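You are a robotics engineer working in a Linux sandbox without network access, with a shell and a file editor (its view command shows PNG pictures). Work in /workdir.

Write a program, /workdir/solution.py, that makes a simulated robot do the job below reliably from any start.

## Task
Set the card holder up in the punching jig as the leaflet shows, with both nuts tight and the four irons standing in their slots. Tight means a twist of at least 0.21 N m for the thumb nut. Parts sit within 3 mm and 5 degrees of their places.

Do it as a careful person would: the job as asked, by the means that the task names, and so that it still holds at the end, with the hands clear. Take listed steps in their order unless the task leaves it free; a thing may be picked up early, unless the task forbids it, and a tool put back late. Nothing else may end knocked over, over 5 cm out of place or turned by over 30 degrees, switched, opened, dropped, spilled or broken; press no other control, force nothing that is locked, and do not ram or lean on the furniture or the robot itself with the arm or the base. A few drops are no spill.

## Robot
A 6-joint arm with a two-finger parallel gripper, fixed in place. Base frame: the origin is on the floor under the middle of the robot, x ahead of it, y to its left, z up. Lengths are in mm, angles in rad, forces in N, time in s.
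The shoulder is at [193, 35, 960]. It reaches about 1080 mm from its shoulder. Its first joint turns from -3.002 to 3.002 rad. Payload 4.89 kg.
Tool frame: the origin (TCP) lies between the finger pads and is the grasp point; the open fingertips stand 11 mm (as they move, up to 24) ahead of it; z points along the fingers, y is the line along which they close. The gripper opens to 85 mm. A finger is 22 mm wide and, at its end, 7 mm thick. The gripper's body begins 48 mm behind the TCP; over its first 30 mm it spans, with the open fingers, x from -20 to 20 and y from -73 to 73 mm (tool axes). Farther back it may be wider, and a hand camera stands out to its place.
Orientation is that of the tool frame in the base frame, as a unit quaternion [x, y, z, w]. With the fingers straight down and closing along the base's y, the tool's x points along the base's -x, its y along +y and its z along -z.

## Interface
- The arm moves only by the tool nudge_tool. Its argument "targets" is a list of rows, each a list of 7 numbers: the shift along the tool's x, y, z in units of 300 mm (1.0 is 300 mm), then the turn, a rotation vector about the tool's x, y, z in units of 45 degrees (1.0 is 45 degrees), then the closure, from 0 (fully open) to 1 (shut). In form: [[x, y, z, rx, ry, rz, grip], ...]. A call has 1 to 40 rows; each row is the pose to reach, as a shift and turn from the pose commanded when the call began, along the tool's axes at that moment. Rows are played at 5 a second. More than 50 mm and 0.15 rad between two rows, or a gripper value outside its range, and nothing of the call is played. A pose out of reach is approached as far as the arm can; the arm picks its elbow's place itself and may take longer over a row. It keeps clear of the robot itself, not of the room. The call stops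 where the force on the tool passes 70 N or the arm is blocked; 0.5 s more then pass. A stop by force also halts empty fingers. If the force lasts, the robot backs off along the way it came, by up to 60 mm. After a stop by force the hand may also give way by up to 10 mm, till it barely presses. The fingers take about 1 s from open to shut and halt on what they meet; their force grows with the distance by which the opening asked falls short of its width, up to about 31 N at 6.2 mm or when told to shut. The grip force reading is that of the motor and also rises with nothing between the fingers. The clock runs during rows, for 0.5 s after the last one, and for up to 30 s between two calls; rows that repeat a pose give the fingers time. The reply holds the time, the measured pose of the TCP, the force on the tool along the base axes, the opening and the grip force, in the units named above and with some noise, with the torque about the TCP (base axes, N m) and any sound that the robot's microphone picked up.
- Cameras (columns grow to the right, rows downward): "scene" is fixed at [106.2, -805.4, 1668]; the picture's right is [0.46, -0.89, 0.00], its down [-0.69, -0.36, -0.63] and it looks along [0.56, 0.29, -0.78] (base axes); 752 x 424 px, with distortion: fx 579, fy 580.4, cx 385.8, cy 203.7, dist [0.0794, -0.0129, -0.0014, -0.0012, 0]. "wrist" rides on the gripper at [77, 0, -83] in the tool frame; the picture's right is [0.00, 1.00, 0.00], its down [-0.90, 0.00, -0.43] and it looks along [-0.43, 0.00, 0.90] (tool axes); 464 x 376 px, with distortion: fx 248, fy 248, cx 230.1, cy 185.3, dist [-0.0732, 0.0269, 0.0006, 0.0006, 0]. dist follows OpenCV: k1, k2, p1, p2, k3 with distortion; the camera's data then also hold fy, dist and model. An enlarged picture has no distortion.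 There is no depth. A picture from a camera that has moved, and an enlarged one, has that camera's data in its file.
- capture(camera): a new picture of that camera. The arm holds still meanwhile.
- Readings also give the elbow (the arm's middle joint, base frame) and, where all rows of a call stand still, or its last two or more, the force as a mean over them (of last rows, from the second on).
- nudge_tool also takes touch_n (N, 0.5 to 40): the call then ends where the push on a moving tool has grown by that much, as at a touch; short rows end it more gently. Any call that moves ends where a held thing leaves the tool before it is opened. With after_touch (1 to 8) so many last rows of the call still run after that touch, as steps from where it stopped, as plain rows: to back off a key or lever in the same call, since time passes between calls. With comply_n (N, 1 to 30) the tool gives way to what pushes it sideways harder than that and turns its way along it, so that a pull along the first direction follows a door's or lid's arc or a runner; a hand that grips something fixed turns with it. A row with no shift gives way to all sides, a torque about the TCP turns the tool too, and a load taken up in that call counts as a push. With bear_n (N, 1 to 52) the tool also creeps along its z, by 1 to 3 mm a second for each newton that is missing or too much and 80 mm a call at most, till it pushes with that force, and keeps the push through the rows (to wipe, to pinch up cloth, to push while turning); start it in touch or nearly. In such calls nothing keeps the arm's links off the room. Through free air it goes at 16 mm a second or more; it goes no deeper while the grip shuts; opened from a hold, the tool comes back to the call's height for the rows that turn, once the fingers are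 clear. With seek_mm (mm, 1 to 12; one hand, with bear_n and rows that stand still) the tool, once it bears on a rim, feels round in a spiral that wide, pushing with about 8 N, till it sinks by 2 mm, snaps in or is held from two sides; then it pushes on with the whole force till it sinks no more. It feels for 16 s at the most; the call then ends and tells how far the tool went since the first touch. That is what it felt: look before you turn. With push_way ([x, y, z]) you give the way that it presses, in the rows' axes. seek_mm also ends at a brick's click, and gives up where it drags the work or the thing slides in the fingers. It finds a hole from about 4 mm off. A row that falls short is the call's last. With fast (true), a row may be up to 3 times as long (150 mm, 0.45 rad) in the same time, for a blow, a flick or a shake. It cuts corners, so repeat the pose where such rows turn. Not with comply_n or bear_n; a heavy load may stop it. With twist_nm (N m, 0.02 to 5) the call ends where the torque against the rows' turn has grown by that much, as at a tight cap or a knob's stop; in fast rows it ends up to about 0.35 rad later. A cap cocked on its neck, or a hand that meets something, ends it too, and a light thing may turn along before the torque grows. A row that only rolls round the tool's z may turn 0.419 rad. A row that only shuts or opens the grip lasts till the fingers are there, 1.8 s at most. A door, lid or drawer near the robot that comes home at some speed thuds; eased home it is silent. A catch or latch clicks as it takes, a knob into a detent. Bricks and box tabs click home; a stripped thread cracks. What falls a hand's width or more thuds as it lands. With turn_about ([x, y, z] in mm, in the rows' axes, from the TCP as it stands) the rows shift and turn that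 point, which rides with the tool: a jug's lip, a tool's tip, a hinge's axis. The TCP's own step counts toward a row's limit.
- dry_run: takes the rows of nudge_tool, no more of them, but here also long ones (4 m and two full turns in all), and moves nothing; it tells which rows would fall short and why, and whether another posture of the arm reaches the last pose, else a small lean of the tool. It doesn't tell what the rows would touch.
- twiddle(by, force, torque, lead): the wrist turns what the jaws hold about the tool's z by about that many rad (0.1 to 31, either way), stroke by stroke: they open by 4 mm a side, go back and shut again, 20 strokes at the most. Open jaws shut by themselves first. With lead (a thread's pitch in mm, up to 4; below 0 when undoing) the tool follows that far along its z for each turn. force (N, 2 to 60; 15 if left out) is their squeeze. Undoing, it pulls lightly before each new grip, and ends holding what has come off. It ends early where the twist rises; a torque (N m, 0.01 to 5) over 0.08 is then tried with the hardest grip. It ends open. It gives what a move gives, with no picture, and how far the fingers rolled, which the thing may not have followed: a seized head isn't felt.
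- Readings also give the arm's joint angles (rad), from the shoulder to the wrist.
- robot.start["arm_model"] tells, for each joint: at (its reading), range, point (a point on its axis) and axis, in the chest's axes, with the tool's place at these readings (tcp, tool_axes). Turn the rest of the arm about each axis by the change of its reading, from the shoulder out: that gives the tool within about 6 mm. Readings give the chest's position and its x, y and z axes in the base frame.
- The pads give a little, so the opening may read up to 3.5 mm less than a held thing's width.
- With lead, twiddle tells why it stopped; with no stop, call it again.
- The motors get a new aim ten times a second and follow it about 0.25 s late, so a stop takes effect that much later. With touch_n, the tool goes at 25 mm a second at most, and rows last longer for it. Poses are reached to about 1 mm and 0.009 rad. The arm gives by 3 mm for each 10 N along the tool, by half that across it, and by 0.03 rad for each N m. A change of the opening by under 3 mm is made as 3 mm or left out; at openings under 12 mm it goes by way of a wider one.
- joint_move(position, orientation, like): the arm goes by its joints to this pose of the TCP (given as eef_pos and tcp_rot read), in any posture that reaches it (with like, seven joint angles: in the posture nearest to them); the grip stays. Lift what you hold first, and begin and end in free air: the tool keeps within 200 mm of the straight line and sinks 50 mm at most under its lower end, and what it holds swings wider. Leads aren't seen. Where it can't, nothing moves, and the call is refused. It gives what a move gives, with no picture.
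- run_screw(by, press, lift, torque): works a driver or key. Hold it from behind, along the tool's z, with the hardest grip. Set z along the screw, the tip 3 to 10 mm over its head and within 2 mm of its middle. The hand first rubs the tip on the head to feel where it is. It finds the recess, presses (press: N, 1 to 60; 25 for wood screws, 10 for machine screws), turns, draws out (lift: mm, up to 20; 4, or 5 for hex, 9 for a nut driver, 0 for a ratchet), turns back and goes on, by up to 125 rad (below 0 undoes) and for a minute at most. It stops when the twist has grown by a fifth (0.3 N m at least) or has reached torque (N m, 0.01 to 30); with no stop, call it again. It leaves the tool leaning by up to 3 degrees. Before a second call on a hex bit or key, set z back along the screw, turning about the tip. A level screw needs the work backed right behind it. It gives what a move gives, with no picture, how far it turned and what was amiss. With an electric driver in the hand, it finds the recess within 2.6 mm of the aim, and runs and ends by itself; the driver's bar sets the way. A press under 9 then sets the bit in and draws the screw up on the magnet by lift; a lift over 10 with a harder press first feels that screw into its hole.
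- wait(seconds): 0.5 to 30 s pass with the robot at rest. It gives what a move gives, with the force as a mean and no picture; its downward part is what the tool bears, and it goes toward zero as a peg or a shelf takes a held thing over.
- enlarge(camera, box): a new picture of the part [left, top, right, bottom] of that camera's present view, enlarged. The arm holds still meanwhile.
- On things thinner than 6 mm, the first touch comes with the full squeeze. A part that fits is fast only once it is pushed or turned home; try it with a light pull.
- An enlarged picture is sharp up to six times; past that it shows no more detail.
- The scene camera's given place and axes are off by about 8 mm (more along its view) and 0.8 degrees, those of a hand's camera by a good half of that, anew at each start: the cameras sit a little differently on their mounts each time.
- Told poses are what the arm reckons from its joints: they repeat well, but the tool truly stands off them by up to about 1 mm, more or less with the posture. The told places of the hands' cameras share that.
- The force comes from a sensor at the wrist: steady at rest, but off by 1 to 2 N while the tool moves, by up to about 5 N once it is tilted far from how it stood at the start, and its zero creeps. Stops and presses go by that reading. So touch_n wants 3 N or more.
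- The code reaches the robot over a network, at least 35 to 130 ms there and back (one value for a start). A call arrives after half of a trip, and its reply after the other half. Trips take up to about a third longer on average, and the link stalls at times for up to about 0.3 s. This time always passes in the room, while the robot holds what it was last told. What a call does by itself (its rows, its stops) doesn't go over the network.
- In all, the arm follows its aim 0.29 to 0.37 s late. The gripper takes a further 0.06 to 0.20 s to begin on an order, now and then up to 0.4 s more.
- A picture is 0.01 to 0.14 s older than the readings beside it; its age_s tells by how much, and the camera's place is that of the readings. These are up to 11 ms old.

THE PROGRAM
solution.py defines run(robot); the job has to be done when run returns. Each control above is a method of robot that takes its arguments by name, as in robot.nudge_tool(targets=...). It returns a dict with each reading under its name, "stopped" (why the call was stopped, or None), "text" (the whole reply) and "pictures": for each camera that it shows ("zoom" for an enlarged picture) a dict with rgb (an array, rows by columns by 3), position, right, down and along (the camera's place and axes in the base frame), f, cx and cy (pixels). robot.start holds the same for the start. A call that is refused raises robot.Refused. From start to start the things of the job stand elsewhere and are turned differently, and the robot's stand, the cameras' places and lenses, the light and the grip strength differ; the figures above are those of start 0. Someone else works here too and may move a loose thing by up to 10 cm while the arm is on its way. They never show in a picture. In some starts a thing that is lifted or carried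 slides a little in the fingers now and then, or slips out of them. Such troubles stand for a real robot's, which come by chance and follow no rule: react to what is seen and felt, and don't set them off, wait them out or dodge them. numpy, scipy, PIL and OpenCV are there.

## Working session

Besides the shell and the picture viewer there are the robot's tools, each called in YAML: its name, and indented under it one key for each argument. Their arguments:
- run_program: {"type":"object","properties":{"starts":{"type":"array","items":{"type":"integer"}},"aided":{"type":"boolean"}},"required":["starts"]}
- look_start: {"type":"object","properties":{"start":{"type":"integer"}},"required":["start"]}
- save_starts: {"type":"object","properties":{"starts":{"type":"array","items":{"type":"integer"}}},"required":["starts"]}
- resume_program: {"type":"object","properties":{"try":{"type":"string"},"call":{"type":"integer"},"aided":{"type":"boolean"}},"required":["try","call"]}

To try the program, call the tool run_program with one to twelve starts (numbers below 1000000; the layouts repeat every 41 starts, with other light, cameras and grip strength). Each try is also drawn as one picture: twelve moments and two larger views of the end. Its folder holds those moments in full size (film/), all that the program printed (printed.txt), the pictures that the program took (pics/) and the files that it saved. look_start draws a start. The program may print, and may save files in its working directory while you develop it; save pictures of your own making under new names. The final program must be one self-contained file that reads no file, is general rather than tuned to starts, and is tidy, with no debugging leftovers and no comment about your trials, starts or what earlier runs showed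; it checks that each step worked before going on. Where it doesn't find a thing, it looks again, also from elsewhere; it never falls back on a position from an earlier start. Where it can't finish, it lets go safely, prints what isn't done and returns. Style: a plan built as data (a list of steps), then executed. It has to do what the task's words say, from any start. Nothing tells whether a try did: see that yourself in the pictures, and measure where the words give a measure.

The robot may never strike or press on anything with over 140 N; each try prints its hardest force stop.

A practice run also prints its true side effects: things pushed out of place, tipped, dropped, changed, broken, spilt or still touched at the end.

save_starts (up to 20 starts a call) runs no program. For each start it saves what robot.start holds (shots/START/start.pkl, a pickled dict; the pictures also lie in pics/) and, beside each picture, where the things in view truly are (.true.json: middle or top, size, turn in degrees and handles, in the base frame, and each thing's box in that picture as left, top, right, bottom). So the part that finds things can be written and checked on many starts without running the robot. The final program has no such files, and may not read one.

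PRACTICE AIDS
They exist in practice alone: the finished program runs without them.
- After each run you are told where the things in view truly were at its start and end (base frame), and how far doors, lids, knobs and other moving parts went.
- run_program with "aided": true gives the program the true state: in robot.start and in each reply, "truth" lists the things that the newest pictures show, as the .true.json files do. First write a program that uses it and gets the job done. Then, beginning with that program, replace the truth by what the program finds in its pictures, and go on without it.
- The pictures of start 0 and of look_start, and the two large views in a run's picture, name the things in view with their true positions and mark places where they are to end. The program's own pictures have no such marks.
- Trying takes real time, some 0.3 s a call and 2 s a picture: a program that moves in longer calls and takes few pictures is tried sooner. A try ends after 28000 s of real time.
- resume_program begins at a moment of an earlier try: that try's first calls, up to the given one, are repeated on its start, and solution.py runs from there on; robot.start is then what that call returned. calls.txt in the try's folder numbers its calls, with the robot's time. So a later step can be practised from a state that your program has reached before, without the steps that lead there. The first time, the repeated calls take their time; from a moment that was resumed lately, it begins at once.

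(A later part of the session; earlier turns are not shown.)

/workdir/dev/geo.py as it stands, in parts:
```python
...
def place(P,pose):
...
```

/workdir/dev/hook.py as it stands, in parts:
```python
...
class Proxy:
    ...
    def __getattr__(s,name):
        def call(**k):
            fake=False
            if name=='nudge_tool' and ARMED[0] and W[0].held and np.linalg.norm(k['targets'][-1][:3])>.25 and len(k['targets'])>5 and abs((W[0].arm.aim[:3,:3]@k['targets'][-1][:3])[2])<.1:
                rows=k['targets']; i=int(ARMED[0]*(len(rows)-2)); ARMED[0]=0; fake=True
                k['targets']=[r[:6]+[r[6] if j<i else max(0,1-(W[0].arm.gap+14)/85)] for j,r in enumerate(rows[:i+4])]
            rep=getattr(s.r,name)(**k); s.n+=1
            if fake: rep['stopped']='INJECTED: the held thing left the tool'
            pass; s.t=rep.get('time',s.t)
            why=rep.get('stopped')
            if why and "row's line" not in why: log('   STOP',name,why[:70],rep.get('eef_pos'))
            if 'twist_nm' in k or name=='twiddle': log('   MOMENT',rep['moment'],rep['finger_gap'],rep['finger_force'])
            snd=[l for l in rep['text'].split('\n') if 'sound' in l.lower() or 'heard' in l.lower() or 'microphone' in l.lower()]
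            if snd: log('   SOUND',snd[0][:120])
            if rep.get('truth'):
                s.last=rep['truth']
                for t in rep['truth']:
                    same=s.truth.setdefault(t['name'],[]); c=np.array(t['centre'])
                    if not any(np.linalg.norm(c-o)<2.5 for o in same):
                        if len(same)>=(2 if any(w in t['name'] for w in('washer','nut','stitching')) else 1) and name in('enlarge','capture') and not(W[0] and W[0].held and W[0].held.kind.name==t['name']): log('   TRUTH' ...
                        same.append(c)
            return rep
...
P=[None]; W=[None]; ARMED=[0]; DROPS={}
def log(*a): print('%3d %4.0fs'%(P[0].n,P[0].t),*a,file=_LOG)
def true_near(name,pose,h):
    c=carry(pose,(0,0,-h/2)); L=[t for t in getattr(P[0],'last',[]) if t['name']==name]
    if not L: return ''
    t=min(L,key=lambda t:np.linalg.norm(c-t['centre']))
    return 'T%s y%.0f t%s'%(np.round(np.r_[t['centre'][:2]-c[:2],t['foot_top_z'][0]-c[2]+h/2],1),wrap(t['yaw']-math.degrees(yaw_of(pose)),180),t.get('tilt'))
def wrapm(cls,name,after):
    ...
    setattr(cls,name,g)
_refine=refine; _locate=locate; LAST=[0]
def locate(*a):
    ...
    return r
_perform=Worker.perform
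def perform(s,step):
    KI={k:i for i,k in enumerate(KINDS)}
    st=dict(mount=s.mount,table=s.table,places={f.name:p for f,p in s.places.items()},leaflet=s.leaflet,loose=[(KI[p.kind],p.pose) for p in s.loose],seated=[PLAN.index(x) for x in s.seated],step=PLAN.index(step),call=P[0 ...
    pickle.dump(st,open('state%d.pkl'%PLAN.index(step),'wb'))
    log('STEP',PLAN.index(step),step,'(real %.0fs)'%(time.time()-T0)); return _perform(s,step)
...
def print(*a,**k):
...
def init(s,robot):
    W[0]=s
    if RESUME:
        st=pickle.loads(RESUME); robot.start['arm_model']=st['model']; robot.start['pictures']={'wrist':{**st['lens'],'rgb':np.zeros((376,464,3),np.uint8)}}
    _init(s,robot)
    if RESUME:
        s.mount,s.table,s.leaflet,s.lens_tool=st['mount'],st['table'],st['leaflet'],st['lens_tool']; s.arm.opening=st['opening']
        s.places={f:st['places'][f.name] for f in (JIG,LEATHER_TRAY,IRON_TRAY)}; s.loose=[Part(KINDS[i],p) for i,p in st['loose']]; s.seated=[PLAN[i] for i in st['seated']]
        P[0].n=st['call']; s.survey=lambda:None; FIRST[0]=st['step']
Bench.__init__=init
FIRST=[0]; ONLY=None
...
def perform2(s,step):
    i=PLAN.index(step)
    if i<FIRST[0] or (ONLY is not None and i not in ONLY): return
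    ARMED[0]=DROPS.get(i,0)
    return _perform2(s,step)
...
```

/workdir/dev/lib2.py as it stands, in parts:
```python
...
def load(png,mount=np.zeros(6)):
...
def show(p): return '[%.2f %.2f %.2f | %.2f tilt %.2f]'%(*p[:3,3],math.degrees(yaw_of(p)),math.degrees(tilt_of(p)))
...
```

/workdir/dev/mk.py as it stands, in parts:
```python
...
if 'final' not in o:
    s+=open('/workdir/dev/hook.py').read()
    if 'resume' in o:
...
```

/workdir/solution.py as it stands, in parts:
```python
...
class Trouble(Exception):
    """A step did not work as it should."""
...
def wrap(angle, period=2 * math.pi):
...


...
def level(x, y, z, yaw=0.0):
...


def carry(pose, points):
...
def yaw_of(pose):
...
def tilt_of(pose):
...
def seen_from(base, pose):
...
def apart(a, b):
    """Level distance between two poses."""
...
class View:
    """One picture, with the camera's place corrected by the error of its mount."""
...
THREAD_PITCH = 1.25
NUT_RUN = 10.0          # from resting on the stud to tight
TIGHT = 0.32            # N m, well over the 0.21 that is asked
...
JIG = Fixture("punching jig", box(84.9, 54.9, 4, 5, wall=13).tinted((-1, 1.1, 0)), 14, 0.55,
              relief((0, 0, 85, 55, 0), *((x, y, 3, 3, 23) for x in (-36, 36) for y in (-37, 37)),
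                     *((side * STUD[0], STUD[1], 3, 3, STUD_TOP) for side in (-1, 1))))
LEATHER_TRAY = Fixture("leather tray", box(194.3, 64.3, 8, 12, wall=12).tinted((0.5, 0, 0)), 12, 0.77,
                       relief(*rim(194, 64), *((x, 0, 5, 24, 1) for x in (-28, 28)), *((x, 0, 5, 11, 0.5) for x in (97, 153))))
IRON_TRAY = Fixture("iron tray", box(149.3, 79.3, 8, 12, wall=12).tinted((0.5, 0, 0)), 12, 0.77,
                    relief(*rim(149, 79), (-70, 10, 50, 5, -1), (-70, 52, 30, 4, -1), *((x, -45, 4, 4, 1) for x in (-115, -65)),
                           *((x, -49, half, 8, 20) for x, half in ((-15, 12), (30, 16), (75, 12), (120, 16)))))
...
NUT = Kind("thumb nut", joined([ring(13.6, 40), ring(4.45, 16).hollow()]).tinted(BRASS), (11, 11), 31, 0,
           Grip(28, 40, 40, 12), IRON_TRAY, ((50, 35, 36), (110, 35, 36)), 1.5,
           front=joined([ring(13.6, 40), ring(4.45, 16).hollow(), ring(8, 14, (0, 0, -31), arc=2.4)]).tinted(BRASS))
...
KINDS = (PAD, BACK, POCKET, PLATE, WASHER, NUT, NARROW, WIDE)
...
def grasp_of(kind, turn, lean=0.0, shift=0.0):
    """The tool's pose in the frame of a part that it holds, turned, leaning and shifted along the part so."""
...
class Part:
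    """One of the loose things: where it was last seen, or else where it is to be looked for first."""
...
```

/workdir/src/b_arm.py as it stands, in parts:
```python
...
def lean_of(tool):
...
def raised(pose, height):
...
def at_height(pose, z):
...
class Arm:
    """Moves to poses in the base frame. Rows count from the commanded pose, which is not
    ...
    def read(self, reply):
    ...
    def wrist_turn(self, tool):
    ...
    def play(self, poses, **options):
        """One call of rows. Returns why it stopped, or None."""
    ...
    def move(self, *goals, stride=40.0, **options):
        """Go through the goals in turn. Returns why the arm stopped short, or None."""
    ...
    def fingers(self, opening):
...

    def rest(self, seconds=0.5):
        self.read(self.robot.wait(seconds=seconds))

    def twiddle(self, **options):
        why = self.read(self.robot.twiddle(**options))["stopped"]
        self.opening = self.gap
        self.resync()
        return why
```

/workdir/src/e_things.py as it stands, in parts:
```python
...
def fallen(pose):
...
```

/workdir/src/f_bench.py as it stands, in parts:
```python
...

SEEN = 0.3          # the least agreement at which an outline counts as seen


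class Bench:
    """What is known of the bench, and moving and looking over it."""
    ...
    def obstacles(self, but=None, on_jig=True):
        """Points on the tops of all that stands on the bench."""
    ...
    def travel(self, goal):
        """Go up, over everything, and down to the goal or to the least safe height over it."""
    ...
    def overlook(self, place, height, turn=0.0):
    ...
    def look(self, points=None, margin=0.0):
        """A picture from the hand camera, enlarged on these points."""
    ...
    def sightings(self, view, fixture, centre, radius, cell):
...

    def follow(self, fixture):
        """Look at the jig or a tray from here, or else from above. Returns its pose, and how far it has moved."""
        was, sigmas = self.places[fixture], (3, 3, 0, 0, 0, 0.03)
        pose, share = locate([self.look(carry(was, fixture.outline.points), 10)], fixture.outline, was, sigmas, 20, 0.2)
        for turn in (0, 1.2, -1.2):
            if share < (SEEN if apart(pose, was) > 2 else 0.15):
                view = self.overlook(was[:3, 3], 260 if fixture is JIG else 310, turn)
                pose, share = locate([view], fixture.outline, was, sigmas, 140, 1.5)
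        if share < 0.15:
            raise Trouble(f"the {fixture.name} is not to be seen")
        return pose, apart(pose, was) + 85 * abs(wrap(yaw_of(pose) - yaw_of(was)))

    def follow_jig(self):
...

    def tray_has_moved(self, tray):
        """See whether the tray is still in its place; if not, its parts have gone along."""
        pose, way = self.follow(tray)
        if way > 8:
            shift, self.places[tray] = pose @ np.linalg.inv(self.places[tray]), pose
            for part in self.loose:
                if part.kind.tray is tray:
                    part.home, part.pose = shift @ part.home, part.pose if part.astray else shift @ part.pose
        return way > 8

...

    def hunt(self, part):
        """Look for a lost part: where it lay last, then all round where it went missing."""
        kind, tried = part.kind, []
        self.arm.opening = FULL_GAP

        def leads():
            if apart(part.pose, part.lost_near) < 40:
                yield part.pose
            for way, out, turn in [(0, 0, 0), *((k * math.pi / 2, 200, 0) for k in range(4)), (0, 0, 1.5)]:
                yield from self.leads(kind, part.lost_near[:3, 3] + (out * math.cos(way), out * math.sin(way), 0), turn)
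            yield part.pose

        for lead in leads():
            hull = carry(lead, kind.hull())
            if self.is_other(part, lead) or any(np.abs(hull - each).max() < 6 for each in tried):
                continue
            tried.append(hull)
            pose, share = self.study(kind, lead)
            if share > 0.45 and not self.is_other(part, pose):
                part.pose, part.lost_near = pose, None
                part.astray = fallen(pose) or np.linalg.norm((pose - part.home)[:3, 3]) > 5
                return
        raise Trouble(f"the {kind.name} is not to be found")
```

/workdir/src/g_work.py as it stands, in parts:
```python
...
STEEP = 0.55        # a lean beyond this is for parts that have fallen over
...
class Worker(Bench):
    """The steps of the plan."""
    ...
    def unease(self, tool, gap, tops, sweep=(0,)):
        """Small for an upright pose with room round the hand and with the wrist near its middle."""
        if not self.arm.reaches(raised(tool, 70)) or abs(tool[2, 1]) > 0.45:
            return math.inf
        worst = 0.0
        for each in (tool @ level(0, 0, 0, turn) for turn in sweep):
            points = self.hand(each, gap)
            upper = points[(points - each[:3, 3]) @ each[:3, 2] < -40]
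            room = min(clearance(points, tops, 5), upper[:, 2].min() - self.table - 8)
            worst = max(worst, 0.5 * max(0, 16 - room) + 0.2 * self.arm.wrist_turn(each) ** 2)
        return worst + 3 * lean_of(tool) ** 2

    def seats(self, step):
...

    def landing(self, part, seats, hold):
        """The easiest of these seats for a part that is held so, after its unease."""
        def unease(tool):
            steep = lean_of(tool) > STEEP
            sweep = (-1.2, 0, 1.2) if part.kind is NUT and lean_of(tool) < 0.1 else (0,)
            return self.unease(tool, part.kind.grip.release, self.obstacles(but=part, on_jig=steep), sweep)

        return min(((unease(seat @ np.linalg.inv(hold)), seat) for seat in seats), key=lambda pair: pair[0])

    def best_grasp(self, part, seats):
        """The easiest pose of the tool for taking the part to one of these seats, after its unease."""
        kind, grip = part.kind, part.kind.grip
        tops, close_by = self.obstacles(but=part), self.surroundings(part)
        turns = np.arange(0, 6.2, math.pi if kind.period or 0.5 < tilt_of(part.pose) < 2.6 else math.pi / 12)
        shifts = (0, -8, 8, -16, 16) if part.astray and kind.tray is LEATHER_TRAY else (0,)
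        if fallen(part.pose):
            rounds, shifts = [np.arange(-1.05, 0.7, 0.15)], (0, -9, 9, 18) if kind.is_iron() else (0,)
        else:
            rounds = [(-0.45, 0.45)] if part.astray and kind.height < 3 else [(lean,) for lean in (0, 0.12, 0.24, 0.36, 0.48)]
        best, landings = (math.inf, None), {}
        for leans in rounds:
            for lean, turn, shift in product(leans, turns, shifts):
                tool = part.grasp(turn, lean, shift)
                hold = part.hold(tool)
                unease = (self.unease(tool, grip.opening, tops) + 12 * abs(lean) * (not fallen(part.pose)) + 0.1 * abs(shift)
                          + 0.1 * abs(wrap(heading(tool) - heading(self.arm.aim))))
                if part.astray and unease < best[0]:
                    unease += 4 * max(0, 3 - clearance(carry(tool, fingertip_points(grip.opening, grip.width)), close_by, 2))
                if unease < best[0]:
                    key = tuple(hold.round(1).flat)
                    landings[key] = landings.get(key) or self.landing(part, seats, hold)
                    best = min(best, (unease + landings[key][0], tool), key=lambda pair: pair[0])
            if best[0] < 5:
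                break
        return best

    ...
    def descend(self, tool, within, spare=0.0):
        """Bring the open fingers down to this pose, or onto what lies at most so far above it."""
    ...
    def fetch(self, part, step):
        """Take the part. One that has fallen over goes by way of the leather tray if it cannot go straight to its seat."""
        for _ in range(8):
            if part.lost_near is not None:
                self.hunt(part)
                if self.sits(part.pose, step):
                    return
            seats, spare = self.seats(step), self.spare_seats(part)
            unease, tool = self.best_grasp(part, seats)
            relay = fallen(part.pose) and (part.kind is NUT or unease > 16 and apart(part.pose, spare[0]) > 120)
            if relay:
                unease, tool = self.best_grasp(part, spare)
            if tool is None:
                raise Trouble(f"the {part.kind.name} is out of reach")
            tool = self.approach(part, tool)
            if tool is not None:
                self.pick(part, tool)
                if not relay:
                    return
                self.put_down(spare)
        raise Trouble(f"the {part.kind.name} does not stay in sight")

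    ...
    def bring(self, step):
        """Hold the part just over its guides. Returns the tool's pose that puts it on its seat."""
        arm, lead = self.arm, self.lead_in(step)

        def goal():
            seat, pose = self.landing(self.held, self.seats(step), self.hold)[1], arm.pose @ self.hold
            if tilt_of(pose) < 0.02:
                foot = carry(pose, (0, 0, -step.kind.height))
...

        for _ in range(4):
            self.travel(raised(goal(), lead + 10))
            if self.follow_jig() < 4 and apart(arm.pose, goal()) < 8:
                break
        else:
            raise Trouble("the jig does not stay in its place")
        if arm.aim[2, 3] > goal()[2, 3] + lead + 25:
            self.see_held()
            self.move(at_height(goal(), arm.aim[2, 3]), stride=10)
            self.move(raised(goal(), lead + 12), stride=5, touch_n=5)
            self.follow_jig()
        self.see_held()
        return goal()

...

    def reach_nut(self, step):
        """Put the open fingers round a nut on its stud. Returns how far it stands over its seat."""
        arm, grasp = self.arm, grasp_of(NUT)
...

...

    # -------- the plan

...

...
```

```bash
cd /workdir; python3 - <<'E'
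def cut(s,a,b,new):
    i=s.index(a); j=s.index(b,i) if b else len(s); return s[:i]+new+s[j:]
def rep(s,a,b):
    assert a in s,a; return s.replace(a,b)
f='src/g_work.py'; s=open(f).read()
s=rep(s,'''> 0.45:
            return math.inf''','''> 0.45:
            return 100.0''')
s=cut(s,'    def landing(self','    def best_grasp','''    def landing(self, kind, seats, hold, but=None):
        """The easiest of these seats for a part that is held so, after its unease."""
        def unease(tool):
            sweep = (-1.2, 0, 1.2) if kind is NUT and lean_of(tool) < 0.1 else (0,)
            return self.unease(tool, kind.grip.release, self.obstacles(but, on_jig=lean_of(tool) > STEEP), sweep)

        return min(((unease(seat @ np.linalg.inv(hold)), seat) for seat in seats), key=lambda pair: pair[0])

''')
s=rep(s,"self.landing(part, seats, hold)\n","self.landing(kind, seats, hold, but=part)\n")
s=rep(s,"self.landing(self.held, ","self.landing(self.held.kind, ")
s=rep(s,"self.hunt(part)\n","self.hunt(part, self.places[JIG] @ step.seat)\n")
s=rep(s,'''            if tool is None:
                raise Trouble(f"the {part.kind.name} is out of reach")
''','')
s=cut(s,'''        for _ in range(4):
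            self.travel(raised(goal(), lead + 10))''','''        if arm.aim[2, 3] > goal()[2, 3] + lead + 25:''','''        self.travel_to_jig(lambda: raised(goal(), lead + 10))
''')
s=rep(s,'''            self.move(raised(goal(), lead + 12), stride=5, touch_n=5)
            self.follow_jig()
''','''            self.move(raised(goal(), lead + 12), stride=5, touch_n=5)
            self.glance_at_jig()
''')
s=cut(s,'    def reach_nut(self','    # -------- the plan','''    def see_nut(self, step):
        """Hover over a nut on its stud. Returns the tool's pose for turning it, and how far it stands over its seat."""
        self.arm.opening, grasp = NUT.grip.opening, grasp_of(NUT)

        def seat():
            return self.landing(NUT, self.seats(step), np.linalg.inv(grasp))[1]

        self.travel_to_jig(lambda: raised(seat() @ grasp, NUT_RUN + 26))
        views = [self.look(carry(seat(), NUT.outline.points), 12)]
        fits = [refine(views, NUT.outline, raised(seat(), rise), (0.3, 0.3, 4, 0, 0, 0), 3) for rise in (0, NUT_RUN / 2, NUT_RUN)]
        pose, share = max(fits, key=lambda fit: fit[1])
        if share < SEEN:
            raise Trouble("the nut is not on its stud")
        return at_height(seat(), pose[2, 3]) @ grasp, (pose - seat())[2, 3]

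    def screw_down(self, step):
        """Turn the nut down its stud until the twist rises."""
        stopped = None
        for _ in range(7):
            tool, rise = self.see_nut(step)
            if rise < (1.5 if stopped else 0.3):
                return
            self.descend(tool, 0.35)
            stopped = self.arm.twiddle(by=5 * math.pi, force=15, torque=TIGHT, lead=THREAD_PITCH)
        raise Trouble("the nut does not go down")

    def tighten(self, step):
        """Twist the nut until it answers with the full torque."""
        arm = self.arm
        for _ in range(6):
            tool, rise = self.see_nut(step)
            if rise > 2:
                raise Trouble("the nut stands too high")
            self.descend(tool, 0.35)
            slack = arm.twist
            arm.fingers(0)
            why = arm.play([arm.aim @ level(0, 0, 0, 0.02 * k) for k in range(1, 31)], twist_nm=TIGHT)
            tight = (why and "torque" in why) or abs(arm.twist - slack) > TIGHT_ENOUGH
            arm.fingers(NUT.grip.opening)
            if tight:
                return self.move(raised(arm.aim, 30), stride=15)
        raise Trouble("the nut does not come tight")

''')
open(f,'w').write(s)

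f='src/f_bench.py'; s=open(f).read()
s=cut(s,'    def follow(self, fixture):','    def tray_has_moved','''    def glance(self, fixture):
        """Look at the jig or a tray from here. Returns its pose, or None if it does not show near its place."""
        was = self.places[fixture]
        pose, share = locate([self.look(carry(was, fixture.outline.points), 10)], fixture.outline, was, SLIDING, 20, 0.2)
        return pose if share > (SEEN if apart(pose, was) > 2 else 0.15) else None

    def follow(self, fixture):
        """Look for the jig or a tray from here, or else from above. Returns its pose, and how far it has moved."""
        was, pose = self.places[fixture], self.glance(fixture)
        for turn in (0, 1.2, -1.2):
            if pose is None:
                view = self.overlook(was[:3, 3], 260 if fixture is JIG else 310, turn)
                fit, share = locate([view], fixture.outline, was, SLIDING, 140, 1.5)
                pose = fit if share > SEEN else None
        if pose is None:
            raise Trouble(f"the {fixture.name} is not to be seen")
        return pose, apart(pose, was) + 85 * abs(wrap(yaw_of(pose) - yaw_of(was)))

    def glance_at_jig(self):
        pose = self.glance(JIG)
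        self.places[JIG] = self.places[JIG] if pose is None else pose

    def travel_to_jig(self, goal):
        """Go to the pose that goal() gives from the jig's place, and see that the jig is still there."""
        for _ in range(4):
            self.travel(goal())
            there = self.arm.aim
            self.places[JIG], way = self.follow(JIG)
            if way < 4:
                return None if self.arm.aim is there else self.travel(goal())
        raise Trouble("the jig does not stay in its place")

''')
s=rep(s,'''SEEN = 0.3          # the least agreement at which an outline counts as seen
''','''SEEN = 0.3          # the least agreement at which an outline counts as seen
SLIDING = (3, 3, 0, 0, 0, 0.03)     # how the jig or a tray may differ from a guess
''')
s=rep(s,'''    def hunt(self, part):
        """Look for a lost part: where it lay last, then all round where it went missing."""''','''    def hunt(self, part, seat):
        """Look for a lost part where it lay last and where it was to go, and all round where it went missing."""''')
s=rep(s,'''            if apart(part.pose, part.lost_near) < 40:
                yield part.pose
''','''            yield from (pose for pose in (part.pose, seat) if apart(pose, part.lost_near) < 45)
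''')
s=rep(s,'''            yield part.pose

''','''            yield from (part.pose, part.home, seat)

''')
open(f,'w').write(s)
f='src/g_work.py'; s=open(f).read()
s=rep(s,'''        self.follow_jig()
        seat = self.places[JIG] @ step.seat
        view''','''        self.glance_at_jig()
        seat = self.places[JIG] @ step.seat
        view''')
open(f,'w').write(s)
f='src/b_arm.py'; s=open(f).read()
s=cut(s,'    def rest(self','    def twiddle','')
open(f,'w').write(s)

f='dev/hook.py'; s=open(f).read()
s=cut(s,"_refine=refine;","_perform=Worker.perform",'''_refine=refine; _locate=locate; LAST=[0,None]; FITS=[]
def locate(*a):
    r=_locate(*a); LAST[:]=r[1],r[0]; return r
def refine(*a):
    r=_refine(*a); FITS.append((a[2],)+r); del FITS[:-3]; return r
def slid(): g,p,sh=FITS[-1]; return 'steady%s%.2f slid%s%.2f'%(show(seen_from(g,LAST[1])),LAST[0],show(seen_from(g,p)),sh)
_settle=Arm.settle
def settle(s,g,pt,w):
    n=P[0].n; _settle(s,g,pt,w)
    if w<.3 and P[0].n-n>8: log('  settle',P[0].n-n,np.round((carry(s.pose,pt)-carry(g,pt))[:2],2))
Arm.settle=settle
wrapm(Bench,'find_fixtures',lambda s,a,r,p:log('fixtures',*[show(x) for x in s.places.values()]))
wrapm(Bench,'survey',lambda s,a,r,p:log('survey',np.round(s.mount*[1,1,1,1e3,1e3,1e3],1),*[f.name[:4]+show(x) for f,x in s.places.items()],true_near(JIG.name,s.places[JIG],14)))
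wrapm(Bench,'glance',lambda s,a,r,p:log(' glance',a[0].name,'%.2f'%LAST[0],show(seen_from(s.places[a[0]],LAST[1]))) if r is None or LAST[0]<.3 or apart(r,s.places[a[0]])>(1 if a[0] is JIG else 3) else None)
wrapm(Worker,'best_grasp',lambda s,a,r,p:log(' grasp unease %.1f lean %.2f wrist %.1f'%(r[0],lean_of(r[1]),s.arm.wrist_turn(r[1]))) if r[0]>4 or lean_of(r[1])>.05 else None)
wrapm(Worker,'approach',lambda s,a,r,p:log(' found' if r is not None else ' NOT FOUND',show(a[0].pose),'%.2f'%LAST[0],true_near(a[0].kind.name,a[0].pose,a[0].kind.height)))
wrapm(Worker,'see_held',lambda s,a,r,p:log(' held','SLID' if np.allclose(s.arm.pose@s.hold,FITS[-1][1]) else '',slid(),'gap',s.arm.gap,true_near(s.held.kind.name,s.arm.pose@s.hold,s.held.kind.height)))
wrapm(Worker,'insert',lambda s,a,r,p:log(' insert short %.1f'%r,np.round((s.arm.pose-a[1])[:2,3],1),s.arm.reply['wrist_force']))
wrapm(Worker,'confirm',lambda s,a,r,p:log(' placed',show(seen_from(s.places[JIG]@a[0].seat,LAST[1])),'%.2f'%LAST[0],true_near(a[0].kind.name,s.places[JIG]@a[0].seat,a[0].kind.height)))
wrapm(Worker,'see_nut',lambda s,a,r,p:log(' nut rise %.1f'%r[1],*['%.2f'%f[2] for f in FITS]))
wrapm(Worker,'put_down',lambda s,a,r,p:log(' put down',show(s.loose[0].pose)))
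wrapm(Bench,'study',lambda s,a,r,p:log(' study',show(a[1]),'->',show(r[0]),'%.2f'%r[1],true_near(a[0].name,r[0],a[0].height)))
wrapm(Bench,'leads',lambda s,a,r,p:log(' leads',*['%.0f,%.0f,t%.0f'%(*carry(x,(0,0,-a[0].height/2))[:2],math.degrees(tilt_of(x))) for x in r]))
''')
s=rep(s,"return 'T%s y%.0f t%s'%(np.round(np.r_[t['centre'][:2]-c[:2],t['foot_top_z'][0]-c[2]+h/2],1)","return 'T%s y%.0f t%s'%(np.round(np.r_[t['centre'][:2]-c[:2],t['centre'][2]-c[2] if fallen(pose) else t['foot_top_z'][0]-c[2]+h/2],1)")
s=rep(s,"loose=[(KI[p.kind],p.pose) for p in s.loose]","loose=[(KI[p.kind],p.home,p.pose,p.astray,p.lost_near) for p in s.loose]")
s=rep(s,"s.loose=[Part(KINDS[i],p) for i,p in st['loose']]","s.loose=[Part(KINDS[i],*p) for i,*p in st['loose']]")
s=rep(s,"s.survey=lambda:None; ","")
s=rep(s,"    if i<FIRST[0] or (ONLY is not None and i not in ONLY): return\n","    if i<FIRST[0] or (i and ONLY is not None and i not in ONLY): return True\n")
s=rep(s,"if 'twist_nm' in k or name=='twiddle': log","if 'twist_nm' in k or (name=='twiddle' and why): log")
open(f,'w').write(s)
E
grep -n follow_jig src/*.py dev/hook.py; python3 dev/mk.py; python3 -m pyflakes solution.py 2>&1 | head
cat > dev/s5.py <<'E'
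exec(open('/workdir/dev/lib2.py').read())
B=Bench.__new__(Bench); B.table=750
for s in range(20):
    st=pickle.load(open(f'shots/{s}/start.pkl','rb')); tr={}
    for c in ('scene','wrist'):
        for t in json.load(open(f'shots/{s}/pics/000_{c}.true.json'))['things']: tr[t['name']]=t
    v=View(st['pictures']['scene']); out=''; t0=time.time()
    for F in (JIG,LEATHER_TRAY,IRON_TRAY):
        f=B.sightings(v,F,(60,0),1000,5); T=tr.get(F.name)
        e=[np.linalg.norm(p[:2,3]-T['centre'][:2]) if T else -1 for p,_ in f]
        out+=' | %.2f(%3.0f) %.2f(%3.0f)'%(f[0][1],e[0],f[1][1],e[1])
    print(s,out,round(time.time()-t0,1))
E
python3 dev/s5.py
```

```text
python3.13: No module named pyflakes
0  | 0.77( 22) 0.39( 29) | 0.76( -1) 0.61( -1) | 0.95( -1) 0.60( -1) 1.3
1  | 0.73(  8) 0.39( 51) | 0.94(  6) 0.61( 81) | 0.94( -1) 0.70( -1) 1.3
2  | 0.74( 28) 0.41( 21) | 0.90( 33) 0.61(732) | 0.94( 25) 0.67(656) 1.2
3  | 0.80( 24) 0.45( 32) | 0.93( -1) 0.59( -1) | 0.94( -1) 0.68( -1) 1.2
4  | 0.70( 35) 0.39( 36) | 0.90( 37) 0.60(119) | 0.91( -1) 0.75( -1) 1.2
5  | 0.71( 43) 0.40(483) | 0.93( -1) 0.57( -1) | 0.87( 51) 0.64(741) 1.3
6  | 0.62( 32) 0.40(798) | 0.95( -1) 0.69( -1) | 0.81( 38) 0.63(757) 1.2
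7  | 0.71( 13) 0.50(1054) | 0.85( -1) 0.60( -1) | 0.93( -1) 0.68( -1) 1.2
8  | 0.70( 11) 0.38( 42) | 0.95( -1) 0.61( -1) | 0.84( 18) 0.67(639) 1.2
9  | 0.84( 18) 0.45( 40) | 0.92( -1) 0.66( -1) | 0.96( 15) 0.63(411) 1.3
10  | 0.79(  4) 0.42( 43) | 0.93( -1) 0.61( -1) | 0.86(  4) 0.65(760) 1.3
11  | 0.80( 13) 0.41( 54) | 0.92( -1) 0.67( -1) | 0.95( -1) 0.62( -1) 1.3
12  | 0.76( 15) 0.42( 35) | 0.93( 20) 0.59( 61) | 0.91( 14) 0.74(649) 1.3
13  | 0.69( 13) 0.36( 41) | 0.93( -1) 0.61( -1) | 0.80( -1) 0.63( -1) 1.3
14  | 0.75( 34) 0.39(543) | 0.63( -1) 0.60( -1) | 0.94( -1) 0.56( -1) 1.3
15  | 0.75(  8) 0.41(603) | 0.95( -1) 0.60( -1) | 0.90( -1) 0.65( -1) 1.3
16  | 0.76( 18) 0.44(608) | 0.96( -1) 0.62( -1) | 0.86( 21) 0.64(731) 1.3
17  | 0.76( 11) 0.38(528) | 0.94( 13) 0.60( 68) | 0.95( -1) 0.61( -1) 1.3
18  | 0.51( 36) 0.48(351) | 0.68( -1) 0.62( -1) | 0.95( 25) 0.64(401) 1.3
19  | 0.77( 22) 0.38(532) | 0.95( 27) 0.61(726) | 0.93( -1) 0.61( -1) 1.3
```

run_program:
  starts: [1,4,5,8,18,14]
  aided: true

```text
start 1: the program ran to its end; ended at 450 s after 419 calls; force stops 0; side effects: none; picture: runs/027_start1/film.png
truly, at the start (base frame, mm): punching jig middle [670.0, -310.0, 775.0], turned -90.0 degrees; punching pad middle [638.0, 118.0, 760.0], turned -88.0 degrees; tan back panel middle [637.0, -7.0, 764.0], turned -92.0 degrees; brown pocket panel middle [637.0, -132.0, 764.0], turned -87.0 degrees; clear guide plate middle [611.0, -510.0, 779.0], turned -89.0 degrees; fibre washer middle [536.0, -466.0, 765.0], turned -89.0 degrees; fibre washer middle [536.0, -516.0, 765.0], turned -89.0 degrees; narrow stitching iron middle [534.0, -656.0, 807.0], turned -89.0 degrees; narrow stitching iron middle [533.0, -566.0, 807.0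], turned -89.0 degrees; wide stitching iron middle [534.0, -701.0, 807.0], turned -89.0 degrees; wide stitching iron middle [533.0, -611.0, 807.0], turned -89.0 degrees; thumb nut middle [617.0, -630.0, 770.0], turned -89.0 degrees; thumb nut middle [618.0, -690.0, 770.0], turned -89.0 degrees; leather tray middle [637.0, -7.0, 756.0], turned -90.0 degrees
truly, at the end (base frame, mm): punching jig middle [670.0, -310.0, 775.0], turned -90.0 degrees; punching pad middle [670.0, -310.0, 769.0], turned -90.0 degrees; tan back panel middle [671.0, -310.0, 775.0], turned -90.0 degrees; brown pocket panel middle [655.0, -309.0, 777.0], turned -90.0 degrees; clear guide plate middle [611.0, -510.0, 779.0], turned -89.0 degrees; fibre washer middle [536.0, -466.0, 765.0], turned -89.0 degrees; fibre washer middle [536.0, -516.0, 765.0], turned -89.0 degrees; narrow stitching iron middle [534.0, -656.0, 807.0], turned -89.0 degrees; narrow stitching iron middle [533.0, -566.0, 807.0], turned -89.0 degrees; wide stitching iron middle [534.0, -701.0, 807.0], turned -89.0 degrees; wide stitching iron middle [533.0, -611.0, 807.0], turned -89.0 degrees; thumb nut middle [617.0, -630.0, 770.0], turned -89.0 degrees; thumb nut middle [618.0, -690.0, 770.0], turned -89.0 degrees; tape backing scrap middle [938.0, -401.0, 750.0], its own corners [[922.0, -399.0, 750.0], [923.0, -408.0, 750.0], [952.0, -403.0, 750.0], [950.0, -396.0, 750.0]], 100% lying open; leather tray middle [637.0, -7.0, 756.0], turned -90.0 degrees; leather card holder middle [956.0, -182.0, 751.0], turned -69.0 degrees
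lay the clear guide plate: the clear guide plate is not to be found
lay the clear guide plate: the clear guide plate is not to be found
lay the clear guide plate: the clear guide plate is not to be found
lay the clear guide plate: the clear guide plate is not to be found
lay the clear guide plate: the clear guide plate is not to be found
lay the clear guide plate: the clear guide plate is not to be found
Not done: lay the clear guide plate; lay the left fibre washer; lay the right fibre washer; start the left thumb nut; screw down the left thumb nut; s

start 4: the program ran to its end; ended at 1523 s after 815 calls; force stops 0; side effects: none; picture: runs/027_start4/film.png
truly, at the start (base frame, mm): punching jig middle [640.0, -359.0, 775.0], turned -8.0 degrees; punching pad middle [629.0, 50.0, 760.0], turned -85.0 degrees; tan back panel middle [635.0, -75.0, 764.0], turned -89.0 degrees; brown pocket panel middle [642.0, -200.0, 764.0], turned -84.0 degrees; clear guide plate middle [614.0, -593.0, 779.0], turned -91.0 degrees; fibre washer middle [540.0, -546.0, 765.0], turned -91.0 degrees; fibre washer middle [539.0, -596.0, 765.0], turned -91.0 degrees; narrow stitching iron middle [532.0, -736.0, 807.0], turned -91.0 degrees; narrow stitching iron middle [534.0, -646.0, 807.0], turned -91.0 degrees; wide stitching iron middle [531.0, -781.0, 807.0], turned -91.0 degrees; wide stitching iron middle [533.0, -691.0, 807.0], turned -91.0 degrees; thumb nut middle [616.0, -713.0, 770.0], turned -91.0 degrees; thumb nut middle [615.0, -773.0, 770.0], turned -91.0 degrees; leather tray middle [635.0, -75.0, 756.0], turned -87.0 degrees
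truly, at the end (base frame, mm): punching jig middle [640.0, -359.0, 775.0], turned -9.0 degrees; punching pad middle [640.0, -359.0, 769.0], turned -9.0 degrees; tan back panel middle [640.0, -359.0, 775.0], turned -9.0 degrees; brown pocket panel middle [638.0, -374.0, 777.0], turned -8.0 degrees; clear guide plate middle [640.0, -360.0, 798.0], turned -9.0 degrees; fibre washer middle [584.0, -364.0, 785.0], turned -129.0 degrees; fibre washer middle [692.0, -382.0, 785.0], turned -91.0 degrees; narrow stitching iron middle [686.0, -347.0, 828.0], turned -99.0 degrees; narrow stitching iron middle [597.0, -334.0, 828.0], turned -99.0 degrees; wide stitching iron middle [652.0, -392.0, 830.0], turned -9.0 degrees; wide stitching iron middle [619.0, -387.0, 830.0], turned -9.0 degrees; thumb nut middle [584.0, -365.0, 803.0], turned -130.0 degrees; thumb nut middle [692.0, -381.0, 803.0], turned -102.0 degrees; iron tray middle [578.0, -663.0, 765.0], turned -92.0 degrees; punching leaflet middle [775.0, -757.0, 883.0], turned -102.0 degrees; tape backing scrap middle [938.0, -451.0, 750.0], its own corners [[922.0, -449.0, 750.0], [923.0, -458.0, 750.0], [952.0, -453.0, 750.0], [950.0, -446.0, 750.0]], 100% lying open
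tighten the right thumb nut: the nut does not come tight
stand the right wide stitching iron: the wide stitching iron does not sit in its place
stand the right wide stitching iron: the fingers met something on their way down
stand the right wide stitching iron: the fingers met something on their way down
stand the right wide stitching iron: the fingers met something on their way down
stand the right wide stitching iron: the fingers met something on their way down
stand the right wide stitching iron: the fingers met something on their way down
Not done: stand the right wide stitching iron

start 5: the program ran to its end; ended at 1188 s after 595 calls; force stops 0; side effects: none; picture: runs/027_start5/film.png
truly, at the start (base frame, mm): punching jig middle [655.0, -210.0, 775.0], turned -8.0 degrees; punching pad middle [555.0, 226.0, 760.0], turned -93.0 degrees; tan back panel middle [544.0, 101.0, 764.0], turned -97.0 degrees; brown pocket panel middle [533.0, -23.0, 764.0], turned -92.0 degrees; clear guide plate middle [556.0, -400.0, 779.0], turned -86.0 degrees; fibre washer middle [478.0, -359.0, 765.0], turned -86.0 degrees; fibre washer middle [481.0, -409.0, 765.0], turned -86.0 degrees; narrow stitching iron middle [486.0, -549.0, 807.0], turned -86.0 degrees; narrow stitching iron middle [480.0, -459.0, 807.0], turned -86.0 degrees; wide stitching iron middle [488.0, -594.0, 807.0], turned -86.0 degrees; wide stitching iron middle [483.0, -504.0, 807.0], turned -86.0 degrees; thumb nut middle [568.0, -519.0, 770.0], turned -86.0 degrees; thumb nut middle [572.0, -579.0, 770.0], turned -86.0 degrees; iron tray middle [530.0, -471.0, 765.0], turned -86.0 degrees
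truly, at the end (base frame, mm): punching jig middle [655.0, -210.0, 775.0], turned -8.0 degrees; punching pad middle [655.0, -210.0, 769.0], turned 172.0 degrees; tan back panel middle [655.0, -210.0, 775.0], turned 172.0 degrees; brown pocket panel middle [653.0, -225.0, 777.0], turned -8.0 degrees; clear guide plate middle [655.0, -210.0, 798.0], turned -8.0 degrees; fibre washer middle [707.0, -231.0, 785.0], turned -97.0 degrees; narrow stitching iron middle [704.0, -198.0, 828.0], turned -98.0 degrees; narrow stitching iron middle [615.0, -185.0, 828.0], turned -98.0 degrees; wide stitching iron middle [696.0, -243.0, 836.0], turned -11.0 degrees; wide stitching iron middle [635.0, -237.0, 830.0], turned -8.0 degrees; thumb nut middle [599.0, -216.0, 803.0], turned -143.0 degrees; thumb nut middle [707.0, -231.0, 803.0], turned -125.0 degrees; tape backing scrap middle [888.0, -301.0, 750.0], its own corners [[871.0, -300.0, 750.0], [873.0, -308.0, 750.0], [902.0, -303.0, 750.0], [900.0, -296.0, 750.0]], 100% lying open; pencil middle [924.0, -288.0, 754.0], turned -176.0 degrees; mallet middle [881.0, -396.0, 757.0], turned -177.0 degrees; iron tray middle [526.0, -471.0, 765.0], turned -87.0 degrees
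lay the punching pad: the arm stopped: stopped in row 5: the held thing left the tool; the commanded pose is now the measured one
stand the right wide stitching iron: the wide stitching iron does not sit in its place

start 8: the program ran to its end; ended at 936 s after 424 calls; force stops 0; side effects: none; picture: runs/027_start8/film.png
truly, at the start (base frame, mm): punching jig middle [221.0, 693.0, 775.0], turned 9.0 degrees; punching pad middle [-231.0, 655.0, 760.0], turned -9.0 degrees; tan back panel middle [-108.0, 631.0, 764.0], turned -13.0 degrees; brown pocket panel middle [14.0, 607.0, 764.0], turned -8.0 degrees; clear guide plate middle [410.0, 620.0, 779.0], turned 0.0 degrees; fibre washer middle [365.0, 545.0, 765.0], turned 0.0 degrees; fibre washer middle [415.0, 545.0, 765.0], turned 0.0 degrees; narrow stitching iron middle [555.0, 541.0, 807.0], turned 0.0 degrees; narrow stitching iron middle [465.0, 541.0, 807.0], turned 0.0 degrees; wide stitching iron middle [600.0, 541.0, 807.0], turned 0.0 degrees; wide stitching iron middle [510.0, 541.0, 807.0], turned 0.0 degrees; thumb nut middle [530.0, 625.0, 770.0], turned 0.0 degrees; thumb nut middle [590.0, 625.0, 770.0], turned 0.0 degrees; iron tray middle [480.0, 590.0, 765.0], turned 0.0 degrees
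truly, at the end (base frame, mm): punching jig middle [221.0, 693.0, 775.0], turned 9.0 degrees; punching pad middle [221.0, 694.0, 769.0], turned -170.0 degrees; tan back panel middle [222.0, 694.0, 775.0], turned -170.0 degrees; brown pocket panel middle [223.0, 679.0, 777.0], turned 9.0 degrees; clear guide plate middle [221.0, 693.0, 798.0], turned 9.0 degrees; fibre washer middle [278.0, 688.0, 785.0], turned 70.0 degrees; narrow stitching iron middle [262.0, 720.0, 828.0], turned 99.0 degrees; narrow stitching iron middle [175.0, 705.0, 828.0], turned 99.0 degrees; wide stitching iron middle [242.0, 667.0, 830.0], turned 9.0 degrees; wide stitching iron middle [210.0, 662.0, 830.0], turned 9.0 degrees; thumb nut middle [170.0, 670.0, 803.0], turned 50.0 degrees; thumb nut middle [277.0, 688.0, 803.0], turned 74.0 degrees; iron tray middle [480.0, 586.0, 765.0], turned 0.0 degrees; tape backing scrap middle [301.0, 938.0, 750.0], its own corners [[299.0, 922.0, 750.0], [308.0, 923.0, 750.0], [303.0, 952.0, 750.0], [296.0, 950.0, 750.0]], 100% lying open; pencil middle [288.0, 974.0, 754.0], turned -86.0 degrees; mallet middle [396.0, 931.0, 757.0], turned -87.0 degrees

start 18: the program ran to its end; ended at 1683 s after 968 calls; force stops 0; side effects: none; picture: runs/027_start18/film.png
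truly, at the start (base frame, mm): punching jig middle [720.0, -260.0, 775.0], turned -90.0 degrees; punching pad middle [611.0, 197.0, 760.0], turned -82.0 degrees; tan back panel middle [625.0, 72.0, 764.0], turned -86.0 degrees; brown pocket panel middle [639.0, -52.0, 764.0], turned -81.0 degrees; clear guide plate middle [647.0, -461.0, 779.0], turned -90.0 degrees; fibre washer middle [572.0, -416.0, 765.0], turned -90.0 degrees; fibre washer middle [572.0, -466.0, 765.0], turned -90.0 degrees; narrow stitching iron middle [568.0, -606.0, 807.0], turned -90.0 degrees; narrow stitching iron middle [568.0, -516.0, 807.0], turned -90.0 degrees; wide stitching iron middle [568.0, -651.0, 807.0], turned -90.0 degrees; wide stitching iron middle [568.0, -561.0, 807.0], turned -90.0 degrees; thumb nut middle [652.0, -581.0, 770.0], turned -90.0 degrees; thumb nut middle [653.0, -641.0, 770.0], turned -90.0 degrees; iron tray middle [617.0, -531.0, 765.0], turned -90.0 degrees; punching leaflet middle [825.0, -657.0, 883.0], turned -102.0 degrees
truly, at the end (base frame, mm): punching jig middle [720.0, -260.0, 775.0], turned -90.0 degrees; tan back panel middle [720.0, -260.0, 775.0], turned -90.0 degrees; brown pocket panel middle [706.0, -260.0, 777.0], turned -90.0 degrees; clear guide plate middle [720.0, -260.0, 798.0], turned -90.0 degrees; fibre washer middle [705.0, -315.0, 785.0], turned -29.0 degrees; narrow stitching iron middle [739.0, -303.0, 828.0], turned 0.0 degrees; narrow stitching iron middle [739.0, -216.0, 828.0], turned 0.0 degrees; wide stitching iron middle [573.0, -554.0, 813.0], turned -104.0 degrees; wide stitching iron middle [691.0, -244.0, 830.0], turned -90.0 degrees; thumb nut middle [706.0, -205.0, 803.0], turned -45.0 degrees; thumb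 nut middle [706.0, -314.0, 803.0], turned -26.0 degrees; iron tray middle [647.0, -440.0, 803.0], turned -104.0 degrees; tape backing scrap middle [988.0, -351.0, 750.0], its own corners [[972.0, -349.0, 750.0], [973.0, -358.0, 750.0], [1002.0, -353.0, 750.0], [1000.0, -346.0, 750.0]], 100% lying open; pencil middle [1024.0, -338.0, 754.0], turned -176.0 degrees; leather card holder middle [1006.0, -132.0, 751.0], turned -69.0 degrees; four-prong pricking iron middle [1071.0, -239.0, 752.0], turned -37.0 degrees
stand the right wide stitching iron: the fingers missed the wide stitching iron
stand the right wide stitching iron: the wide stitching iron is not to be found
stand the right wide stitching iron: the fingers missed the wide stitching iron
stand the right wide stitching iron: the fingers missed the wide stitching iron
stand the right wide stitching iron: the arm stopped: stopped in row 8: the held thing left the tool; the commanded pose is now the measured one
stand the right wide stitching iron: the fingers met something on their way down
Not done: stand the right wide stitching iron

start 14: the program ran to its end; ended at 611 s after 461 calls; force stops 0; side effects: none; picture: runs/027_start14/film.png
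truly, at the start (base frame, mm): punching jig middle [746.0, -311.0, 775.0], turned 160.0 degrees; punching pad middle [694.0, 154.0, 760.0], turned -81.0 degrees; tan back panel middle [709.0, 30.0, 764.0], turned -85.0 degrees; brown pocket panel middle [723.0, -94.0, 764.0], turned -80.0 degrees; clear guide plate middle [717.0, -520.0, 779.0], turned -92.0 degrees; fibre washer middle [644.0, -473.0, 765.0], turned -92.0 degrees; fibre washer middle [642.0, -523.0, 765.0], turned -92.0 degrees; narrow stitching iron middle [633.0, -663.0, 807.0], turned -92.0 degrees; narrow stitching iron middle [636.0, -573.0, 807.0], turned -92.0 degrees; wide stitching iron middle [632.0, -708.0, 807.0], turned -92.0 degrees; wide stitching iron middle [635.0, -618.0, 807.0], turned -92.0 degrees; thumb nut middle [718.0, -641.0, 770.0], turned -92.0 degrees; thumb nut middle [716.0, -701.0, 770.0], turned -92.0 degrees
truly, at the end (base frame, mm): punching jig middle [746.0, -311.0, 775.0], turned 160.0 degrees; narrow stitching iron middle [633.0, -663.0, 807.0], turned -92.0 degrees; narrow stitching iron middle [636.0, -573.0, 807.0], turned -92.0 degrees; wide stitching iron middle [632.0, -708.0, 807.0], turned -92.0 degrees; wide stitching iron middle [635.0, -618.0, 807.0], turned -92.0 degrees; thumb nut middle [751.0, -606.0, 770.0], turned -92.0 degrees; thumb nut middle [716.0, -701.0, 770.0], turned -92.0 degrees; iron tray middle [685.0, -589.0, 765.0], turned -92.0 degrees; punching leaflet middle [875.0, -707.0, 883.0], turned -102.0 degrees
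start the left thumb nut: the arm stopped: stopped in row 5: the held thing left the tool; the commanded pose is now the measured one
start the left thumb nut: the thumb nut is not to be found
start the left thumb nut: the thumb nut is not to be found
start the left thumb nut: the thumb nut is not to be found
start the left thumb nut: the thumb nut is not to be found
start the left thumb nut: the arm stopped: it fell short
Not done: start the left thumb nut; screw down the left thumb nut; start the right thumb nut; screw down the right thumb nut; tighten the left thumb n
```

```bash
cd /workdir/runs; c(){ cut -c1-175; }; echo ==1; sed -n '/STEP 4/,$p' 027_start1/log.txt | c | head -14; echo ==18; sed -n '/STEP 13/,$p' 027_start18/log.txt | c | grep -v " leads" | head -44
```

```text
==1
112  170s STEP 4 lay the clear guide plate (real 140s)
118  177s  NOT FOUND [611.1 -512.9 785.5 y-88.9 t0.0] 0.74 T[-0.1  2.9 -2.4] y-0 t0
125  186s  study [611.1 -512.9 785.5 y-88.9 t0.0] -> [611.1 -512.9 785.5 y-88.9 t0.0] 0.00 T[-0.1  2.9 -2.4] y-0 t0
131  190s  leads
137  194s  leads
143  198s  leads
149  203s  leads
155  207s  leads
161  213s  leads
167  221s  study [670.6 -310.0 804.0 y-90.0 t0.0] -> [670.6 -310.0 804.0 y-90.0 t0.0] 0.00 T[ -59.6 -200.   -20.9] y1 t0
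167  221s PRINT lay the clear guide plate: the clear guide plate is not to be found
175  231s  study [611.1 -512.9 785.5 y-88.9 t0.0] -> [611.1 -512.9 785.5 y-88.9 t0.0] 0.00 T[-0.1  2.9 -2.4] y-0 t0
181  234s  leads
187  239s  leads
==18
330  782s STEP 13 stand the left narrow stitching iron (real 885s)
334  788s  found [566.6 -516.4 860.0 y-90.2 t0.0] 1.00 T[ 1.4  0.4 -0. ] y0 t1
343  804s  held  steady[-1.2 0.2 0.0 y-0.0 t0.5]0.95 slid[-0.0 0.3 -1.2 y-0.0 t0.3]0.95 gap 8.2 T[ 0.3  0.3 -0.6] y0 t0
347  807s  held  steady[0.3 -0.2 0.0 y0.0 t0.2]0.94 slid[-0.0 -0.3 0.4 y0.0 t0.1]0.94 gap 8.2 T[0.1 0.9 0.1] y0 t0
360  827s   settle 11 [ 0.22 -0.07]
361  833s  insert short 0.3 [ 0.2 -0.1] [0.3, 0.2, 1.2]
365  836s  placed [0.2 -3.9 -0.0 y-0.0 t0.0] 1.00 T[ 0.7 -1.3  0.1] y0 t2
365  836s STEP 14 stand the right narrow stitching iron (real 932s)
368  841s  found [566.3 -606.3 860.0 y-90.0 t0.0] 1.00 T[ 1.7  0.3 -0. ] y0 t1
378  859s  held  steady[-1.0 -0.8 0.0 y-0.0 t0.5]0.76 slid[-0.0 -0.7 -1.1 y-0.0 t0.1]0.76 gap 8.2 T[0.9 0.3 0.1] y0 t0
382  862s  held  steady[0.2 -0.1 0.0 y0.0 t0.1]0.98 slid[-0.0 -0.1 0.3 y0.0 t0.1]0.98 gap 8.2 T[0.4 0.4 0.1] y0 t0
385  871s  insert short 0.1 [ 0.4 -0.2] [0.3, 0.9, 4.2]
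389  875s  placed [-0.1 1.3 0.0 y0.3 t0.0] 1.00 T[0.7 0.9 0.1] y0 t1
389  875s STEP 15 stand the left wide stitching iron (real 967s)
392  880s  found [564.2 -561.4 860.0 y-90.1 t0.0] 1.00 T[1.8 0.4 0. ] y0 t1
401  896s  held  steady[-0.6 0.4 -0.0 y-0.0 t0.2]1.00 slid[0.0 0.4 -0.7 y0.0 t0.1]1.00 gap 8.2 T[0.9 0.4 0.1] y0 t0
405  899s  held  steady[0.5 -0.6 -0.0 y-0.0 t0.2]0.79 slid[-0.0 -0.6 0.5 y-0.0 t0.2]0.79 gap 8.2 T[1.  0.7 0.5] y0 t0
413  915s  insert short -0.4 [-0.1 -0.5] [-0.1, 0.4, 3.6]
417  919s  placed [-0.3 -1.8 -0.0 y-0.1 t0.0] 1.00 T[-0.4  0.1 -0.9] y-0 t1
417  919s STEP 16 stand the right wide stitching iron (real 1009s)
421  926s  NOT FOUND [555.0 -639.9 859.9 y-91.0 t0.0] 0.49 T[  9.  -11.1   0.1] y1 t2
424  928s  NOT FOUND [568.8 -635.2 859.9 y-89.4 t0.0] 0.50 T[ -4.8 -15.8   0.1] y-1 t2
427  930s  found [570.6 -633.3 859.9 y-90.5 t0.0] 0.50 T[ -6.6 -17.7   0.1] y1 t2
430  937s PRINT stand the right wide stitching iron: the fingers missed the wide stitching iron
438  947s  study [570.6 -633.3 859.9 y-90.5 t0.0] -> [570.6 -633.3 859.9 y-90.5 t0.0] 0.00 T[ -6.6 -17.7   0.1] y1 t2
450  959s  study [534.6 -547.7 768.9 y-90.3 t90.0] -> [537.3 -543.0 756.2 y-92.6 t83.5] 0.28 T[ 28.6 -55.9  56.7] y3 t2
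456  967s  study [534.6 -514.4 768.9 y-90.3 t90.0] -> [537.1 -509.0 756.2 y101.2 t94.0] 0.34 T[ 28.2 -89.6  47.1] y-11 t2
462  975s  study [713.7 -684.7 768.9 y-101.1 t90.0] -> [720.3 -710.6 755.2 y-132.6 t88.0] 0.25 T[-146.8  111.2   53.7] y43 t2
468  984s  study [534.6 -575.7 768.9 y-90.3 t90.0] -> [537.4 -563.2 756.1 y86.0 t94.6] 0.28 T[ 27.9 -35.5  46.7] y4 t2
473  991s  study [527.9 -598.6 768.9 y-94.6 t90.0] -> [538.3 -577.9 737.4 y86.1 t107.0] 0.26 T[ 27.7 -22.9  54.2] y4 t2
485 1006s  study [700.9 -778.0 768.9 y79.6 t90.0] -> [701.4 -806.7 753.2 y100.8 t86.9] 0.24 T[-150.1  104.9   56.6] y-11 t2
490 1013s  study [693.3 -582.9 768.9 y90.3 t90.0] -> [691.1 -563.2 760.2 y-122.5 t92.7] 0.21 T[-126.4 -140.3   44.3] y32 t2
495 1020s  study [693.3 -526.4 768.9 y-90.3 t90.0] -> [686.6 -522.2 775.8 y-87.8 t83.4] 0.22 T[-124.2  -76.6   37.3] y-2 t2
501 1029s  study [717.5 -706.9 768.9 y-105.4 t90.0] -> [720.6 -713.2 754.3 y-151.1 t89.5] 0.23 T[-146.1  113.7   53.2] y61 t2
507 1037s  study [721.1 -687.0 761.9 y-8.9 t90.0] -> [720.9 -705.0 756.4 y59.7 t89.3] 0.18 T[-146.4  105.4   51.2] y30 t2
519 1051s  study [536.6 -385.1 768.9 y-92.5 t90.0] -> [537.8 -381.7 755.1 y89.9 t95.4] 0.35 T[  27.8 -217.1   47. ] y0 t2
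525 1060s  study [533.3 -492.2 768.9 y90.3 t90.0] -> [537.4 -489.0 756.1 y-86.4 t95.2] 0.39 T[  28.  -214.3   46.2] y-4 t2
531 1068s  study [534.6 -506.4 768.9 y-90.3 t90.0] -> [531.7 -521.7 756.5 y-85.2 t87.0] 0.26 T[ 31.4 -76.9  53.2] y-5 t2
536 1075s  study [663.9 -378.6 768.9 y-178.5 t90.0] -> [654.1 -374.2 770.9 y-177.7 t77.8] 0.32 T[ 88.2 132.6  70.1] y88 t1
540 1081s  study [659.5 -348.6 768.9 y2.2 t90.0] -> [662.0 -349.4 766.6 y-172.1 t95.6] 0.23 T[-23.2 104.   58.3] y82 t1
552 1097s  study [502.0 -585.5 768.9 y88.2 t90.0] -> [522.8 -605.5 784.0 y89.6 t76.8] 0.31 T[ 38.4 -96.5  35. ] y0 t2
557 1104s  study [503.9 -630.9 768.9 y90.3 t90.0] -> [521.0 -652.4 781.3 y86.4 t89.7] 0.41 T[ 43.9 -51.1  26.1] y4 t2
563 1112s  study [505.3 -585.1 768.9 y-90.3 t90.0] -> [521.8 -564.5 779.1 y92.2 t93.1] 0.31 T[ 43.4 -34.1  25.1] y-2 t2
568 1119s  study [503.9 -610.4 768.9 y-90.3 t90.0] -> [523.2 -597.5 762.9 y84.5 t93.8] 0.38 T[42.2 -1.1 40.6] y5 t2
```

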